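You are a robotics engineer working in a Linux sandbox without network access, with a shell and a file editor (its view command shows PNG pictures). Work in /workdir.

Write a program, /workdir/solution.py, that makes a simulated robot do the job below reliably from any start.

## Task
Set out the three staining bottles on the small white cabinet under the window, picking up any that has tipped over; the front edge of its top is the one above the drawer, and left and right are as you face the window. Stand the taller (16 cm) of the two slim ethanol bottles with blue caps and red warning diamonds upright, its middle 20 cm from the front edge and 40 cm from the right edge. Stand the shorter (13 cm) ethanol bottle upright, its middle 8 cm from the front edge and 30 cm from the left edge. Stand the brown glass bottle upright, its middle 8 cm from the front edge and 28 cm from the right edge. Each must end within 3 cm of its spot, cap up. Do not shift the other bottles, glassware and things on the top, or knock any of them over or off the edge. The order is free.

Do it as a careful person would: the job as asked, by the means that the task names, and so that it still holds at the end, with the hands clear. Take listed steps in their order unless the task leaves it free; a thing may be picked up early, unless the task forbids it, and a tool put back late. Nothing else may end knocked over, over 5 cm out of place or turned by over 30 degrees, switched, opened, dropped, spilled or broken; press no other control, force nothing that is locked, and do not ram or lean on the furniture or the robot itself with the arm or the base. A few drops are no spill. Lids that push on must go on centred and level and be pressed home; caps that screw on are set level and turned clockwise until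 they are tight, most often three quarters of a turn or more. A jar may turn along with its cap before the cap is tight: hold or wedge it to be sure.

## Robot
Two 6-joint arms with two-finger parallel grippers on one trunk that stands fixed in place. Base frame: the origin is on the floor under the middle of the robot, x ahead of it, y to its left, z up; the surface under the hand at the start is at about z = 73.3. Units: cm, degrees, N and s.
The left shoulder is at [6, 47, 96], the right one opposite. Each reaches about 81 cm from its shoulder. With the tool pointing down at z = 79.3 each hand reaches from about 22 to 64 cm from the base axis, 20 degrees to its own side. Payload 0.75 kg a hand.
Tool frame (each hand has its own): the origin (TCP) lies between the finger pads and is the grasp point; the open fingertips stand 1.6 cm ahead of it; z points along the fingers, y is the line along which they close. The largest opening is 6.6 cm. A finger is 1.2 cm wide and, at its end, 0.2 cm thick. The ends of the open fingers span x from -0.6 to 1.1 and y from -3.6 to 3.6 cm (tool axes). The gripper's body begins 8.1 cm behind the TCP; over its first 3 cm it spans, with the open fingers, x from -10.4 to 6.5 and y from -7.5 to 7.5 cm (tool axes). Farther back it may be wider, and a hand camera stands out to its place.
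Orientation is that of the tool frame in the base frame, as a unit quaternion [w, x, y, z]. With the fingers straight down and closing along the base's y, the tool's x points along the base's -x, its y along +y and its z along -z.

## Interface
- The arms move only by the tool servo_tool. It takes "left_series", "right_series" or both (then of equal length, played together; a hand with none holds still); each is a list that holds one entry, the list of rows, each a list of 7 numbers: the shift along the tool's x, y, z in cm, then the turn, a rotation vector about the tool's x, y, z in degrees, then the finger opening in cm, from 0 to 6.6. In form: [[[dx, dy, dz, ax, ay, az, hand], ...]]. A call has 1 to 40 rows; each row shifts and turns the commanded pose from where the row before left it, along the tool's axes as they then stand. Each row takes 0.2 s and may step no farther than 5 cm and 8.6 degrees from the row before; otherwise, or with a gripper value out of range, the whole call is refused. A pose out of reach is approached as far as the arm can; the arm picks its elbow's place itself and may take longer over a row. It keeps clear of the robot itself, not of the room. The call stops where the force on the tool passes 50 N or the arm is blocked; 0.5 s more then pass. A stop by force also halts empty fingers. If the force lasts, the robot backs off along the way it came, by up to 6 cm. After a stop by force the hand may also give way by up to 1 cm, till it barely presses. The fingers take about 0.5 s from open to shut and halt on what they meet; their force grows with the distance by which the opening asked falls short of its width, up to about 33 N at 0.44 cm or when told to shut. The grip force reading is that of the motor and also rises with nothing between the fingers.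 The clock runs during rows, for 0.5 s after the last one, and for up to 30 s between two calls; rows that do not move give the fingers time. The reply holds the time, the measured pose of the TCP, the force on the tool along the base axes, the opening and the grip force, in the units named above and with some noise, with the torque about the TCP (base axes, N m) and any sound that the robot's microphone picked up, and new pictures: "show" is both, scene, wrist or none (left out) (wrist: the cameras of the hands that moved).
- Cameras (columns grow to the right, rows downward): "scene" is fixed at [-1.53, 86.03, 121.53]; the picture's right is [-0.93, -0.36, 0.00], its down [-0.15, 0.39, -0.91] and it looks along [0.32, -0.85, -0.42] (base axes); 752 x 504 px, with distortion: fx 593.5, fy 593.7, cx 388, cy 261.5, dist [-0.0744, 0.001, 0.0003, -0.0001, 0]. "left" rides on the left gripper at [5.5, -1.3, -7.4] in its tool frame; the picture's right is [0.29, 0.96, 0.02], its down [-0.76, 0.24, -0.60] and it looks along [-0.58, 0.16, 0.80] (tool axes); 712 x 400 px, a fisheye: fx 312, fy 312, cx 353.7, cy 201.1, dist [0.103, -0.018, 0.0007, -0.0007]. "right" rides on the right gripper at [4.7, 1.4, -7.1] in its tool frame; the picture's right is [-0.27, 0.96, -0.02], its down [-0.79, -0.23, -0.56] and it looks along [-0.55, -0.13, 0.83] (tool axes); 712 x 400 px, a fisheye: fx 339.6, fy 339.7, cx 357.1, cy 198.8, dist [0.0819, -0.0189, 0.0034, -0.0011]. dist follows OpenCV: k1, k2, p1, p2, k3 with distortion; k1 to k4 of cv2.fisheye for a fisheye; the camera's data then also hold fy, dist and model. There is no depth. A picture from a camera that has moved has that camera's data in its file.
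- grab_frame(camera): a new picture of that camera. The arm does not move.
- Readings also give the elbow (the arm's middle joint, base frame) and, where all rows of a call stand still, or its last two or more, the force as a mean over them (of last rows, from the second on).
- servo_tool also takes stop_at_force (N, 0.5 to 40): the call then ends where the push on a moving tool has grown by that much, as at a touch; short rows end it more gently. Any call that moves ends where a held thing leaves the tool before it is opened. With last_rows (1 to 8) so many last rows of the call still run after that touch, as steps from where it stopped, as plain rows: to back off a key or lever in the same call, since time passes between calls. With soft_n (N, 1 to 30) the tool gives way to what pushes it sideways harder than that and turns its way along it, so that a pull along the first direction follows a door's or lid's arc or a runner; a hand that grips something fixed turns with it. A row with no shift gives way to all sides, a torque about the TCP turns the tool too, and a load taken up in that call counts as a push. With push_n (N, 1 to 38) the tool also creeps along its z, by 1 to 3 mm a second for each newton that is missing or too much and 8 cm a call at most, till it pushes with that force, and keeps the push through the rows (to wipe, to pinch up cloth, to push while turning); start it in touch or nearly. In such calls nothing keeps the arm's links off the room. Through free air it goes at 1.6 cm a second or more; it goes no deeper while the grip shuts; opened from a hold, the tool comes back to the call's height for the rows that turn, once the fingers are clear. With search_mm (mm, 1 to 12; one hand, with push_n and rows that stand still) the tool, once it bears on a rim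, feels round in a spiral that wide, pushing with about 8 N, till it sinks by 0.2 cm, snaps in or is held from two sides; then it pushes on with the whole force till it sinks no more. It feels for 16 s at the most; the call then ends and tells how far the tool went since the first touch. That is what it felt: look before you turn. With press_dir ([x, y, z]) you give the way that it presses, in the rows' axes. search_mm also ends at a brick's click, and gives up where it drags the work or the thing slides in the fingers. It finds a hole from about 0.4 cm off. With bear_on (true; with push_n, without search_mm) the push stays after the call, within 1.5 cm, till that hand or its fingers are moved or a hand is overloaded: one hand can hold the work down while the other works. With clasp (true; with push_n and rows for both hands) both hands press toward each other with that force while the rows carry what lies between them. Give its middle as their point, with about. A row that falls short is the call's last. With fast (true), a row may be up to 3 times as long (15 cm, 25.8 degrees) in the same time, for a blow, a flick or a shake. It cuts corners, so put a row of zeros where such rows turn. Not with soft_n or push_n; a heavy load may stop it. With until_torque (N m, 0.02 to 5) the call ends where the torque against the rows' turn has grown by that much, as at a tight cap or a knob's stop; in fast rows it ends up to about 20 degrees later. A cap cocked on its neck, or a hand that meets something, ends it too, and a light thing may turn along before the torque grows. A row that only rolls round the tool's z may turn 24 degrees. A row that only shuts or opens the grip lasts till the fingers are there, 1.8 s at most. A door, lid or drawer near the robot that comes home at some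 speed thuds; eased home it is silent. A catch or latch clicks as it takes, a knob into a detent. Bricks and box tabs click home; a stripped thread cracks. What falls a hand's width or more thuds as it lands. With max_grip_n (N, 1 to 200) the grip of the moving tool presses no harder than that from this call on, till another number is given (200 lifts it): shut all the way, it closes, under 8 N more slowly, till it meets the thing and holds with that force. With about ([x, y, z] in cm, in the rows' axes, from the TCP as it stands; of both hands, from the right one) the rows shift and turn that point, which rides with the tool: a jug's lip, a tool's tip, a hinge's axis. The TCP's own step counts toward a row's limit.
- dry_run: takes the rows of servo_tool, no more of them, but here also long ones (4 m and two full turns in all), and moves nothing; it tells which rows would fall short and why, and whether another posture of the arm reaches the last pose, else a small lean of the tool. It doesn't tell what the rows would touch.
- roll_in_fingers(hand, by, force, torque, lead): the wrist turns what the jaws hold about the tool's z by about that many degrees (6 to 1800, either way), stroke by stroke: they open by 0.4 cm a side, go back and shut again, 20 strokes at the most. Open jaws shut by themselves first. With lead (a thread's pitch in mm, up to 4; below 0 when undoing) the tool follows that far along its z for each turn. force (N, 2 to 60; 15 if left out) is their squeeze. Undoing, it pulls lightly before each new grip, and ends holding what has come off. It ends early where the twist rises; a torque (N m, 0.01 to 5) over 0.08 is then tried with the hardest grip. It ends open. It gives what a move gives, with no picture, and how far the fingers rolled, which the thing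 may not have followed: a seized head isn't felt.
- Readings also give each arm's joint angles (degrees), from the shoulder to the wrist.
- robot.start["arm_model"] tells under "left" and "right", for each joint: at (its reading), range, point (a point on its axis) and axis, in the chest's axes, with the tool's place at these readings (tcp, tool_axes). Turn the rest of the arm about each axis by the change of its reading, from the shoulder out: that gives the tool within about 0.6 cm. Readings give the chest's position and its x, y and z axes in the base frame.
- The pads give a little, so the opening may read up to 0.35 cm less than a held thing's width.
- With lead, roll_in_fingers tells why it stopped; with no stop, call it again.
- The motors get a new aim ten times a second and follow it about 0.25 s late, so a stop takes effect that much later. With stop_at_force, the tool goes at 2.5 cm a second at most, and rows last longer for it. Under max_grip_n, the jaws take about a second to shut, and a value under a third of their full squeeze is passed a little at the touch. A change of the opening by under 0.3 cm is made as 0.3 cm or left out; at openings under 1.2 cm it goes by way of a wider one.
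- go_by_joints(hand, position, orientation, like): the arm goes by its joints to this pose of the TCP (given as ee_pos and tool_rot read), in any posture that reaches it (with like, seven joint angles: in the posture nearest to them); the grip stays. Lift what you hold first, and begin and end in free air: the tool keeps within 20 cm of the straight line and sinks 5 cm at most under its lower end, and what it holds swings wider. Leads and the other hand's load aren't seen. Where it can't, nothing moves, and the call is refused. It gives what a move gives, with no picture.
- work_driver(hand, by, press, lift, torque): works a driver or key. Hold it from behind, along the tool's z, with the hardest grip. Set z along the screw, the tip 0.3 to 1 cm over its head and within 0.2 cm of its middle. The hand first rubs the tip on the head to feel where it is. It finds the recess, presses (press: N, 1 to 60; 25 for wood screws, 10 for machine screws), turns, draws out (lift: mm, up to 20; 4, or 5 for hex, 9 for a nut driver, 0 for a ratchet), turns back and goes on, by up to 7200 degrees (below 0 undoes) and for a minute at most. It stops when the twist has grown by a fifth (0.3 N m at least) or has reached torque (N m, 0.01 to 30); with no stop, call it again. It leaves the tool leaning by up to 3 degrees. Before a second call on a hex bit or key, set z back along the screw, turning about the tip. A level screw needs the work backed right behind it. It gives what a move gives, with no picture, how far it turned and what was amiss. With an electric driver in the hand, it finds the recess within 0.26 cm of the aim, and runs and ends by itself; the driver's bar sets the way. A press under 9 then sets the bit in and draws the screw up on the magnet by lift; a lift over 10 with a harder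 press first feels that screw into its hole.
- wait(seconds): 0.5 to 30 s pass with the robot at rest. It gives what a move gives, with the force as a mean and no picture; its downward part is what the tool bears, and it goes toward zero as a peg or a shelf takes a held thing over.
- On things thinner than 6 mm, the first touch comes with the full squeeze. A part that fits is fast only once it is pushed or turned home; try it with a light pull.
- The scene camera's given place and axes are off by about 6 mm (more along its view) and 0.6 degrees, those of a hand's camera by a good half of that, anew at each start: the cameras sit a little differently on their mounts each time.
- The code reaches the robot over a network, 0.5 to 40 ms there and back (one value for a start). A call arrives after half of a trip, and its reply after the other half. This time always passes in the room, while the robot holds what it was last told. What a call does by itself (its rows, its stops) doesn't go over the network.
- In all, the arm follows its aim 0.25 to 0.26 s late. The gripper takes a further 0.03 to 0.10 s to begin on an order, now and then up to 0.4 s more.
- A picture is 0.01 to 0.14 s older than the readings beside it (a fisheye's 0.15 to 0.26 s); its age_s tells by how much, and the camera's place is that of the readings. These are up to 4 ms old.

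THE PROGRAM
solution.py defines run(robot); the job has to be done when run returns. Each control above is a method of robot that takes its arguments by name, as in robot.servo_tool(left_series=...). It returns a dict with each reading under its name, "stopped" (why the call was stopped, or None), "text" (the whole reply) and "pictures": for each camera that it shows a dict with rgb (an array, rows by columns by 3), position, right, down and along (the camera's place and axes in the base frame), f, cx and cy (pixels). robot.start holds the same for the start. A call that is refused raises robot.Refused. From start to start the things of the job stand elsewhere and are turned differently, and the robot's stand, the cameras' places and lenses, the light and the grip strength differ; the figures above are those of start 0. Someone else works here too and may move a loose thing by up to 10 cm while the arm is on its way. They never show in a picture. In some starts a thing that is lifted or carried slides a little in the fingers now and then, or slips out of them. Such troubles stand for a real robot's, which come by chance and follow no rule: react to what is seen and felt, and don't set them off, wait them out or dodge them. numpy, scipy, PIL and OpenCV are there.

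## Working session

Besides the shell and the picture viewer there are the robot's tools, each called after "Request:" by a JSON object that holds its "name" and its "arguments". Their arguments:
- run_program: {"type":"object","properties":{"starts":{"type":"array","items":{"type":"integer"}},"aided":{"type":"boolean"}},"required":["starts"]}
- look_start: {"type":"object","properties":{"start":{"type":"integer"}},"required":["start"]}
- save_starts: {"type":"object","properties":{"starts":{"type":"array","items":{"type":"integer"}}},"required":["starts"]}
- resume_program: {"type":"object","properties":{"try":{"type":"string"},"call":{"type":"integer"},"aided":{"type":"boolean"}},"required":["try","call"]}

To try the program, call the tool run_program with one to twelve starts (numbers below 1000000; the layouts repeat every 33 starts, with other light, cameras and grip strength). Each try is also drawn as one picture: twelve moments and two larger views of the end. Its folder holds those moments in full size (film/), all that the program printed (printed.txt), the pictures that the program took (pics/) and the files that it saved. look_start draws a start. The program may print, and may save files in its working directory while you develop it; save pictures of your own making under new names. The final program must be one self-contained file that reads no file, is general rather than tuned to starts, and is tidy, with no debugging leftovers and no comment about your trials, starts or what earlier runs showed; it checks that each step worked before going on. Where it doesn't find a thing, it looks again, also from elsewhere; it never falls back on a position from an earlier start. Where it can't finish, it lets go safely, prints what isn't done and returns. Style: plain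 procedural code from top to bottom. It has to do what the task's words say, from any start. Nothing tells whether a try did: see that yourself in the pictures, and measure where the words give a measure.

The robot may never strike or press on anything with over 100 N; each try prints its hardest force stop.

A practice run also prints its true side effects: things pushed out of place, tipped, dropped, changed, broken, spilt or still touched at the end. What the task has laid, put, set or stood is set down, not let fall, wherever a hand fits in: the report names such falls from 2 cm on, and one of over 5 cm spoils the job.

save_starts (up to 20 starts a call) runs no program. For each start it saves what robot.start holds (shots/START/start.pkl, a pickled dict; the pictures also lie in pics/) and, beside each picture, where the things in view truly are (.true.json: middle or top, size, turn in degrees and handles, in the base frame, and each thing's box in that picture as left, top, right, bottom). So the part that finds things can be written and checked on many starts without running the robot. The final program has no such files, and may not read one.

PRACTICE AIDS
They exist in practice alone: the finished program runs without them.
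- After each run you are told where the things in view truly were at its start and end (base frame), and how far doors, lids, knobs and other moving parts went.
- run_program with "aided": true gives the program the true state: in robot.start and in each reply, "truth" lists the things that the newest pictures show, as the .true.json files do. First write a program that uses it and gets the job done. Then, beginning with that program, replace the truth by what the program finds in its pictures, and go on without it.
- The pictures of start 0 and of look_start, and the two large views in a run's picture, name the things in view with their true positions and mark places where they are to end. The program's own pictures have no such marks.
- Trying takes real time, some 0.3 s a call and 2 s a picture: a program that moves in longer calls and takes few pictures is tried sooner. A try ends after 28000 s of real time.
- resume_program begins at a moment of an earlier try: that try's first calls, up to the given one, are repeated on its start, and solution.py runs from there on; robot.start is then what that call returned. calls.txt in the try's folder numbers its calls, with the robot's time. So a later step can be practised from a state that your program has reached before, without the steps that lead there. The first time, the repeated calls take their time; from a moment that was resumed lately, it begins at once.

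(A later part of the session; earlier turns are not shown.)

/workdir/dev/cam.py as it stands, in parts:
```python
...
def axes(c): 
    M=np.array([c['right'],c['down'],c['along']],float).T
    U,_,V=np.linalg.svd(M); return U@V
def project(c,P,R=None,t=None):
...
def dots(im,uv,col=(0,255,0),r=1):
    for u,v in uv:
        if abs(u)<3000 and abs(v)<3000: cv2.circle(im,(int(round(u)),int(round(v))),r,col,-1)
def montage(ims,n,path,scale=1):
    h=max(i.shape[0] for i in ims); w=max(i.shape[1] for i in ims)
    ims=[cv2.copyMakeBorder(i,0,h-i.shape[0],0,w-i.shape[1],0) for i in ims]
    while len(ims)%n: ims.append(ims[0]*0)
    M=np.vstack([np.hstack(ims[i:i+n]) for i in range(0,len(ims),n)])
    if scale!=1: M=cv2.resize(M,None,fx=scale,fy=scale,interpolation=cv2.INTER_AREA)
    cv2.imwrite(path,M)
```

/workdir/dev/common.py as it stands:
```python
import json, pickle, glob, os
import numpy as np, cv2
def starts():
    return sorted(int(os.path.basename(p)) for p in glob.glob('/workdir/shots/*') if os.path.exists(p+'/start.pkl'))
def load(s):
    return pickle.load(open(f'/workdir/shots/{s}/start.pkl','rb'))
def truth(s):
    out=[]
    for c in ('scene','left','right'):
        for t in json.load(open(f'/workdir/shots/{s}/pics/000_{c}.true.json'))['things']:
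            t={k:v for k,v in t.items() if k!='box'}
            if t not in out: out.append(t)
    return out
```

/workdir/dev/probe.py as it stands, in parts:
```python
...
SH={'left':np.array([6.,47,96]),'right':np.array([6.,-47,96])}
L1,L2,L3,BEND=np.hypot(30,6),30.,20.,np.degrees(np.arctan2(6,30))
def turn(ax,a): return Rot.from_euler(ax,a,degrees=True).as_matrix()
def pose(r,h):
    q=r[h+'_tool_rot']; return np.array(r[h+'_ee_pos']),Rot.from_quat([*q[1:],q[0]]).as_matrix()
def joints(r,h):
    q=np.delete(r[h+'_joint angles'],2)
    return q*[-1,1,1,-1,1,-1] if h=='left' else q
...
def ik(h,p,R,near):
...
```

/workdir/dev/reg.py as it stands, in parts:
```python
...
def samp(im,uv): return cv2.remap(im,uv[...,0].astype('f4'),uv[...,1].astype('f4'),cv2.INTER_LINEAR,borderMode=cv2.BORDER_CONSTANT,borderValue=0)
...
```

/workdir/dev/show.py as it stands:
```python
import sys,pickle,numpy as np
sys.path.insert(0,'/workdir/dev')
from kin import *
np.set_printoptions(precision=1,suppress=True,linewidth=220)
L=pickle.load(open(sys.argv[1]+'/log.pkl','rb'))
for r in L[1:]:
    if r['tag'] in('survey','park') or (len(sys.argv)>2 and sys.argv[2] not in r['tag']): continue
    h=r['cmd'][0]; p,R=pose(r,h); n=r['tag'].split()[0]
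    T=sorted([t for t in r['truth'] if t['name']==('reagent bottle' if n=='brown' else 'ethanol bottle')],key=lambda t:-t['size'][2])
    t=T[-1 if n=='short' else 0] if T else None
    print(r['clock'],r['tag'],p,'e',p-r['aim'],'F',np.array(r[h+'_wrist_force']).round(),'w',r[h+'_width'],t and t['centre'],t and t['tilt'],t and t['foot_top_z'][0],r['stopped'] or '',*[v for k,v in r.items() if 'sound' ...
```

```bash
cd /workdir; python3 dev/show.py runs/007_start5 | grep -E "shut|lift|stopp|low" ; echo; python3 dev/show.py runs/007_start10 brown | tail -8;  echo; python3 dev/show.py runs/007_start22 | grep -B2 -A2 stopped; echo; python3 dev/show.py runs/007_start4 brown | tail -16; cd dev; python3 -c "
from cam import *; import pickle,glob
for d in sorted(glob.glob('../runs/007*')):
    L=pickle.load(open(d+'/log.pkl','rb')); last={}
    for r in L:
        for t in r['truth']:
            if 'size' in t and 'centre' in t and t['centre'][2]>70:
                k=(t['name'],t['size'][2]); c=np.array(t['centre'])
                if k in last and np.linalg.norm(c-last[k])>.45 and min(r['left_width'],r['right_width'])>6 and 'open' not in r['tag']: print(d[-7:],r['tag'],k,last[k],c)
                last[k]=c
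ims=[]
for s,tag,cs in ((10,'brown pre',['right']),(10,'brown shut',['right','scene']),(4,'tall pre',['right']),(4,'tall shut',['right']),(4,'short shut',['left'])):
    r=[r for r in pickle.load(open(f'../runs/007_start{s}/log.pkl','rb'))[1:] if r['tag']==tag][0]
    for c in cs: ims.append(r['pictures'][c]['rgb'][:400,:712,::-1].copy())
montage(ims,3,'../view/a.jpg',0.8)
"
```

```text
28.6 tall shut [ 41.5 -24.1  85.2] e [-0. -0. -0.] F [-1. -1. -0.] w 3.92 [42.3, -24.5, 83.2] 7 75.2 
29.8 tall lift [ 41.2 -24.3  87.6] e [-0.3 -0.2 -0.3] F [ -2.  -2. -10.] w 3.92 [41.7, -24.7, 85.5] 8 77.6 
30.5 tall lift2 [ 41.5 -24.1  87.9] e [ 0.  -0.   0.1] F [ -1.  -1. -10.] w 3.92 [42.0, -24.5, 85.9] 8 77.9 
38.5 tall low [53.   0.3 84.1] e [ 0.2  0.4 -0.4] F [ 2. -0.  5.] w 3.92 [53.2, -0.6, 81.5] 7 73.6 
56.6 brown shut [ 63.7 -19.3  86.5] e [-0.   0.1  0.1] F [-4. -1. -1.] w 4.76 [64.2, -19.7, 81.1] 0 73.7 
58.0 brown lift [ 63.5 -19.2  88.3] e [-0.4  0.1 -1.6] F [ -1.  -0. -14.] w 4.76 [63.9, -19.7, 82.9] 2 75.4 
58.9 brown lift2 [ 64.1 -19.3  89.8] e [ 0.2 -0.  -0.1] F [ -1.   1. -14.] w 4.76 [64.4, -19.8, 84.5] 2 77.0 
67.3 brown low [ 40.5 -11.4  88.3] e [ 0.2  0.2 -0.1] F [4. 1. 2.] w 4.76 [41.4, -11.1, 83.7] 5 75.9 

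53.7 brown at2 [ 62.8 -10.1  84.7] e [-0.2 -0.1 -0.9] F [-8. -6. -6.] w 6.61 [63.0, -10.0, 79.6] 0 72.5 
55.2 brown shut [ 62.8 -10.1  84.7] e [-0.  0. -0.] F [-2. -1.  1.] w 4.64 [63.1, -10.1, 79.6] 0 72.5 
56.5 brown lift [ 62.8 -10.1  86.4] e [-0.2 -0.1 -1.7] F [ -1.  -1. -14.] w 4.64 [62.9, -10.1, 81.3] 2 74.1 
57.5 brown lift2 [63.1 -9.9 88. ] e [ 0.1  0.1 -0.1] F [ -0.  -0. -14.] w 4.64 [63.2, -9.9, 82.9] 2 75.7 
59.2 brown carry [58.5 -9.1 88.1] e [0.2 0.2 0.1] F [-11.  -4.  -9.] w 4.64 [58.4, -8.8, 83.3] 2 76.1 
60.5 brown carry [53.8 -8.9 87.7] e [ 0.2 -0.2 -0.3] F [24. 12. -8.] w 4.29 [53.7, -8.6, 82.5] 3 75.2 
61.6 brown carry [53.2 -8.7 88.6] e [ 4.5 -0.6  0.6] F [-5. -3. -1.] w 0.0 [53.4, -8.5, 79.6] 0 72.5 stopped in row 1 (right hand): the held thing left the tool; the commanded pose is now the measured one
62.9 brown lost [53.2 -8.6 98.6] e [-0.   0.1 -0. ] F [ -3.   0. -10.] w 0.0 [53.4, -8.5, 79.6] 0 72.5 

61.7 brown carry [ 61.  -11.8  90.3] e [0.2 0.3 0.1] F [-20.  -7.  -4.] w 3.55 [61.7, -11.8, 84.4] 3 76.3 
63.1 brown carry [ 56.3 -11.4  87.6] e [-0.  -0.4 -2.6] F [ 37.  16. -15.] w 3.55 [56.7, -11.6, 81.6] 1 73.7 
64.2 brown carry [ 54.2 -11.   87.7] e [ 2.4 -1.2 -2.5] F [-18.  -8.  -2.] w 3.55 [54.6, -11.3, 81.6] 2 73.6 stopped in row 4 (right hand): the force on the tool passed its limit at 50 N (the readings are from after the stop); the commanded pose is now the measured one
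66.0 brown carry [47.7 -8.8 89.6] e [ 0.3 -0.2 -0.6] F [ 19.  10. -11.] w 3.55 [48.4, -9.0, 83.5] 1 75.6 
67.3 brown carry [43.1 -7.4 90.4] e [0.  0.1 0.2] F [ 17.  11. -12.] w 3.55 [43.8, -7.6, 84.3] 1 76.4 

56.5 brown shut [ 60.  -20.8  86.9] e [-0.1  0.1  0. ] F [-10.  -2.  -0.] w 3.82 [59.7, -20.4, 81.1] 0 73.8 
57.6 brown lift [ 59.7 -20.9  88.6] e [-0.4  0.  -1.2] F [ -1.   0. -15.] w 3.82 [59.3, -20.6, 82.8] 2 75.3 
58.6 brown lift2 [ 60.1 -20.9  89.7] e [ 0.  -0.  -0.1] F [ -1.   0. -14.] w 3.82 [59.7, -20.7, 83.9] 2 76.5 
60.6 brown carry [ 56.5 -18.7  88.6] e [ 0.3  0.2 -1.1] F [-20.  -4.  -1.] w 3.82 [56.1, -18.6, 82.4] 1 75.1 
61.9 brown carry [ 52.2 -17.2  89.2] e [ 0.1 -0.3 -0.5] F [21.  7. -9.] w 3.82 [51.7, -17.2, 83.1] 2 75.6 
63.2 brown carry [ 48.3 -14.9  89.8] e [0.2 0.  0.1] F [20.  7. -9.] w 3.82 [47.9, -14.8, 83.7] 2 76.3 
64.5 brown carry [ 44.  -12.7  89.9] e [-0.1  0.2  0.2] F [16.  8. -9.] w 3.82 [43.5, -12.7, 83.9] 2 76.5 
65.7 brown carry [ 40.2 -10.9  89.9] e [ 0.1 -0.   0.2] F [16. 10. -8.] w 3.82 [39.8, -10.9, 83.9] 1 76.5 
66.6 brown low [ 40.1 -11.   88.3] e [ 0.  -0.1  0. ] F [4. 1. 3.] w 3.82 [39.8, -10.8, 82.3] 1 75.0 
67.4 brown down [ 40.1 -10.9  87.9] e [ 0.1 -0.   0. ] F [3. 0. 3.] w 3.82 [39.8, -10.7, 81.9] 1 74.5 
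68.1 brown down [ 40.  -10.7  87.3] e [-0.   0.2 -0. ] F [4. 1. 2.] w 3.82 [39.7, -10.5, 81.3] 1 74.0 
68.8 brown down [ 40.1 -10.7  87.2] e [-0.   0.2  0.3] F [2. 2. 5.] w 3.82 [39.7, -10.4, 81.1] 1 73.8 
69.5 brown down [ 40.1 -10.6  87.2] e [0.  0.3 0.5] F [2. 4. 8.] w 3.82 [39.8, -10.4, 81.1] 1 73.8 
70.9 brown open [ 40.1 -10.7  86.8] e [-0.  -0.1 -0.4] F [2. 2. 4.] w 6.6 [39.8, -10.4, 81.1] 0 73.8 
72.6 brown back [ 39.  -15.8  93.6] e [ 0.2 -0.2  0.9] F [12.  9. -4.] w 6.6 [39.8, -10.4, 81.1] 0 73.8 
73.5 brown clear [ 38.  -18.1  98.1] e [-0.   0.2  0.3] F [10.  6. -4.] w 6.6 [39.8, -10.4, 81.1] 0 73.8 
```

View /workdir/view/a.jpg

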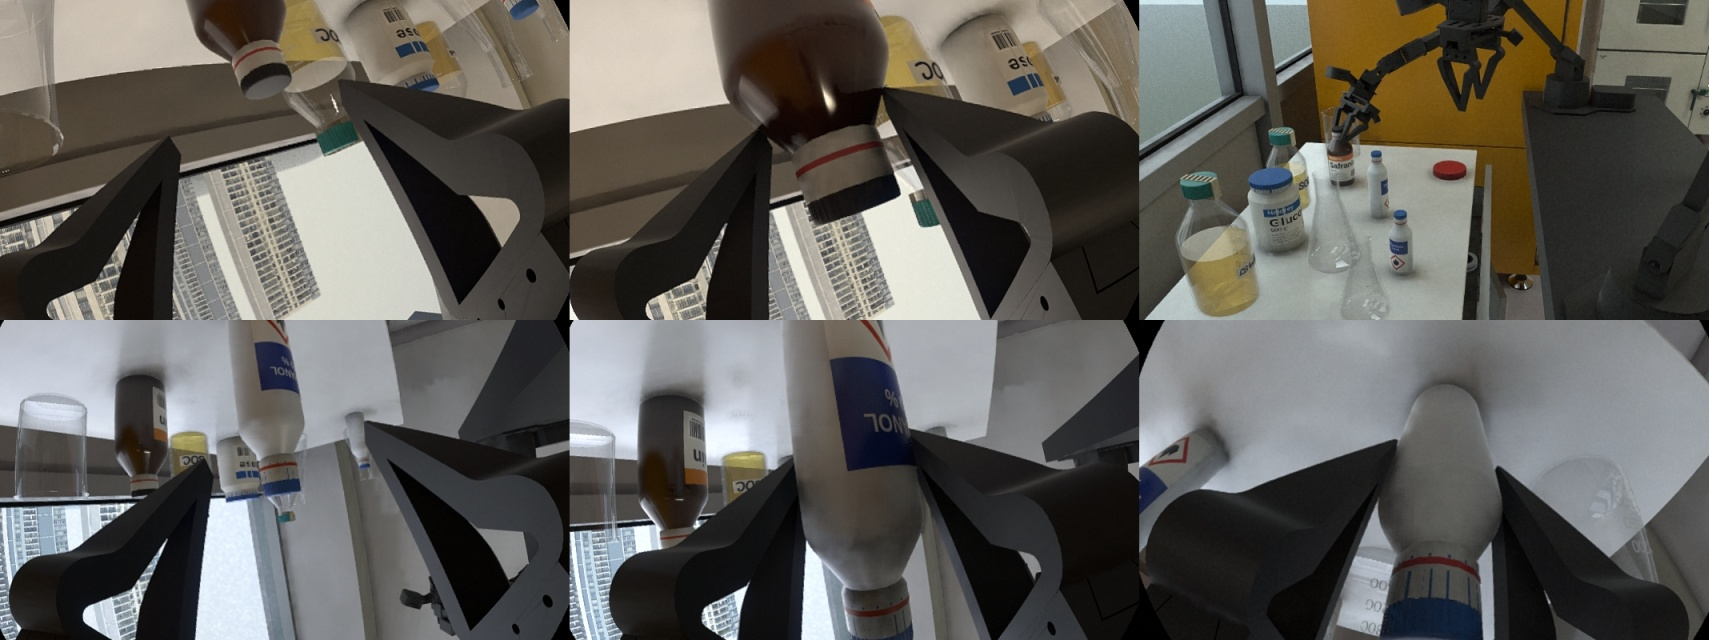

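```bash
cd /workdir/dev
sed -i 's/np.hypot(30,6)/np.hypot(30,5.955)/; s/np.arctan2(6,30)/np.arctan2(5.955,30)/' kin.py
cat > fric.py <<'EOF'
from kin import *; import glob
np.set_printoptions(precision=2,suppress=True,linewidth=200)
D=[]
for d in sorted(glob.glob('../runs/00[567]*')):
    L=pickle.load(open(d+'/log.pkl','rb'))
    for a,r in zip(L[:-1],L[1:]):
        if r['stopped']: break
        h,p,R=r['cmd']; q=joints(r,h); qm=ik(h,*pose(r,h),q); qc=ik(h,p,R,q)
        if qm is None or qc is None: continue
        tag=r.get('tag','')
        if any(k in tag for k in ('down','open','shut','low')): continue
        load=0 if r[h+'_width']>6 else 2 if 'brown' in tag else 1
        P,Q=pose(r,h); w=P-Q[:,2]*20-SH[h]; g=P-Q[:,2]*12-SH[h]; e=L1*np.sin(np.radians(qm[1]+BEND))
        D.append([load,np.hypot(*g[:2]),e,np.linalg.norm(w),*(q-joints(a,h)),*(qc-qm),*(qm-q),q[4],np.hypot(*Q[:2,2])])
    if '007_start5' in d: print([(r['tag'],c,p['rgb'].mean().round()) for r in L[-2:] for c,p in r['pictures'].items()],L[-1]['text'][-300:])
D=np.array(D); print('ik-read',np.median(D[:,16:22],0),D[:,16:22].std(0))
for j in range(6):
  for load in (0,1,2):
    s=''
    for sg in (1,-1):
        x=D[:,1] if j==1 else D[:,1]-D[:,2] if j==2 else D[:,23]
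        for lo,hi in {1:[(0,38),(38,46),(46,53),(53,70)],2:[(0,28),(28,33),(33,50)]}.get(j,[(0,.4),(.4,1.1)]):
            m=(D[:,0]==load)&(D[:,4+j]*sg>.8)&(x>=lo)&(x<hi)&(D[:,22]>20)
            s+=' %5.2f~%.2f(%d)'%(D[m,10+j].mean(),D[m,10+j].std(),m.sum()) if m.sum()>2 else '      -      '
        s+=' |'
    print('j',j+1,'load',load,s)
EOF
python3 fric.py
```

```text
[('short pre', 'scene', np.float64(67.0)), ('short pre', 'left', np.float64(104.0))] ht_width: 6.56
right_finger_force: 0.0
right_joint angles: [38.0, -10.5, 0.0, 101.8, 0.1, 88.3, 17.7]
right_elbow: [6.31, -46.7, 126.61]
left joints allow a turn about the tool's z of: [210.0, -140.0]
chest position: [-0.0, -0.01, 96.0]
chest axes: [[1.0, 0.0, 0.0], [0.0, 1.0, 0.0], [0.0, 0.0, 1.0]]
ik-read [ 0.   -0.03  0.01  0.01  0.01  0.  ] [0.04 0.05 0.09 0.1  0.08 0.11]
j 1 load 0   0.06~0.21(132)  0.31~0.23(29) | -0.19~0.20(120) -0.20~0.16(32) |
j 1 load 1       -        0.25~0.14(61) | -0.19~0.08(25)      -       |
j 1 load 2       -        0.22~0.10(26) |      -       -0.16~0.11(8) |
j 2 load 0   0.91~0.23(14)  0.88~0.29(61)  0.62~0.36(74)  0.60~0.23(23) | -0.63~0.62(85) -1.37~0.35(23) -1.24~0.98(36) -2.11~0.24(18) |
j 2 load 1       -        0.69~0.15(27)  0.55~0.24(32)  0.40~0.30(18) | -1.32~0.02(3) -1.58~0.27(7) -2.16~0.18(10)      -       |
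j 2 load 2       -            -            -            -       |      -       -2.20~0.19(14) -2.69~0.13(9) -3.17~0.74(7) |
j 3 load 0   0.56~0.31(39)  0.27~0.52(195)  0.20~0.34(4) | -0.62~0.19(10) -0.61~0.44(145) -0.47~0.88(6) |
j 3 load 1   0.51~0.30(14)      -            -       | -0.54~0.24(72) -0.66~0.25(17) -0.46~0.73(3) |
j 3 load 2   0.23~0.12(10)  0.38~0.41(17)      -       |      -       -0.52~0.35(12) -0.70~0.68(5) |
j 4 load 0   0.31~0.28(41)  0.35~0.63(40) | -0.13~0.25(47) -0.19~0.52(27) |
j 4 load 1       -        0.39~0.22(29) |      -       -0.10~0.74(39) |
j 4 load 2       -        0.45~0.25(33) |      -       -0.42~0.40(13) |
j 5 load 0   0.25~0.31(144)  0.16~0.37(31) | -0.18~0.42(216) -0.56~0.28(33) |
j 5 load 1   0.22~0.16(35)  0.43~0.45(16) |      -       -0.17~0.20(40) |
j 5 load 2       -       -0.09~0.40(21) |      -       -0.43~0.18(26) |
j 6 load 0   0.22~0.26(143)  0.26~0.48(34) | -0.30~0.26(119) -0.23~0.72(34) |
j 6 load 1       -        0.09~0.65(42) | -0.34~0.21(25) -0.03~0.21(27) |
j 6 load 2       -        0.47~0.41(14) |      -       -0.17~0.28(19) |
```

```bash
cd /workdir/dev
cat > fing.py <<'EOF'
from reg import *
V=[]
for s in starts():
    d=load(s)
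    for h in ('left','right'):
        c=d['pictures'][h]; p,R=pose(d,h)
        g=np.log(cv2.GaussianBlur(c['rgb'].max(2).astype('f4'),(0,0),.8)+60)
        V.append(dict(c=c,R=R.T@axes(c),t=R.T@(c['position']-p),g=g,x=np.zeros(6),w=d[h+'_width'],h=h))
G0=np.array([.6,.1,1.3,1.9,-.6,-1.2,0]*2)
def model(G,w):
    P=[];T=[]
    for sg,(xa0,ya0,xa1,ya1,xb0,xb1,yb1) in zip((1,-1),G.reshape(2,-1)):
        g=w/2
        for a,b,n in (((xa1,g+ya1,-2),(xa0,g+ya0,1.6),14),((xa0,g,1.6),(xb0,g,1.6),5),((xb0,g,1.6),(xb1,g+yb1,-2),10)):
            a=np.array(a)*[1,sg,1]; b=np.array(b)*[1,sg,1]
            P.append(a+(b-a)*np.linspace(.15,.85,n)[:,None]); T.append(np.tile((b-a)*sg,(n,1)))
    return np.vstack(P),np.vstack(T)
def cp(v,x): return Rot.from_rotvec(x[3:],degrees=True).as_matrix()@v['R'],v['t']+x[:3]
def meas(v,G,span):
    P,T=model(G,v['w']); c=v['c']; uv=project(c,P,*cp(v,v['x'])); d=project(c,P+T*.01,*cp(v,v['x']))-uv; d/=np.linalg.norm(d,axis=1)[:,None]
    n=np.c_[d[:,1],-d[:,0]]; s=np.arange(-span-1,span+2)
    A=np.exp(samp(v['g'],uv[:,None]+n[:,None]*s[None,:,None])); D=(A[:,:-2]-A[:,2:])*(A[:,-1:]<125)
    k=np.clip(D.argmax(1),1,D.shape[1]-2); i=np.arange(len(k)); a,b,cc=D[i,k-1],D[i,k],D[i,k+1]
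    v['m']=((b>12)&(b>=a)&(b>=cc),uv+n*(s[1:-1][k]+np.clip(.5*(a-cc)/(a-2*b+cc-1e-9),-1,1))[:,None],n)
def res(v,G,x,s):
    ok,uv,n=v['m']; e=((project(v['c'],model(G,v['w'])[0],*cp(v,x))-uv)*n).sum(1)*ok
    return e
sd=np.array([.3]*3+[.3]*3); G=G0.copy()
for span in (30,25,20,15,10,6,4,4,4):
    H=np.eye(14)/.5**2; b=(G-G0)/.5**2; keep=[]
    for v in V:
        meas(v,G,span); e=res(v,G,v['x'],1); w=1/np.sqrt(1+(e/(span/3))**2)/2
        Jx=np.array([(res(v,G,v['x']+d*.01,1)-e)/.01 for d in np.eye(6)]).T*w[:,None]
        Jg=np.array([(res(v,G+d*.01,v['x'],1)-e)/.01 for d in np.eye(14)]).T*w[:,None]
        A=np.linalg.inv(Jx.T@Jx+np.diag(1/sd**2)); bx=Jx.T@(e*w)+v['x']/sd**2; C=Jx.T@Jg
        H+=Jg.T@Jg-C.T@A@C; b+=Jg.T@(e*w)-C.T@A@bx; keep.append((A,bx,C))
    dG=-np.linalg.solve(H,b); G+=dG
    for v,(A,bx,C) in zip(V,keep): v['x']-=A@(bx+C@dG)
print(G.reshape(2,-1)); e=np.concatenate([res(v,G,v['x'],1)[v['m'][0]] for v in V]); print(len(e)/len(V),e.std(),np.median(abs(e)))
for h in ('left','right'):
    X=np.array([v['x'] for v in V if v['h']==h]); print(h,X.mean(0),X.std(0))
ims=[]
for v in V[2:6]:
    im=v['c']['rgb'][:,:,::-1].copy(); dots(im,project(v['c'],model(G,6.6)[0],*cp(v,v['x']))); ims.append(im[60:330,100:620])
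montage(ims,2,'../view/a.jpg')
EOF
python3 fing.py
```

```text
[[ 0.78  0.19  1.51  1.73 -0.21 -1.48  0.35]
 [ 0.78  0.21  1.49  1.79 -0.2  -1.49  0.35]]
56.08653846153846 0.2704128967964751 0.10472757139936845
left [-0.03  0.13 -0.09 -0.02 -0.01 -0.02] [0.28 0.2  0.33 0.1  0.04 0.14]
right [ 0.02  0.04 -0.03 -0.01 -0.    0.01] [0.3  0.25 0.34 0.11 0.05 0.16]
```

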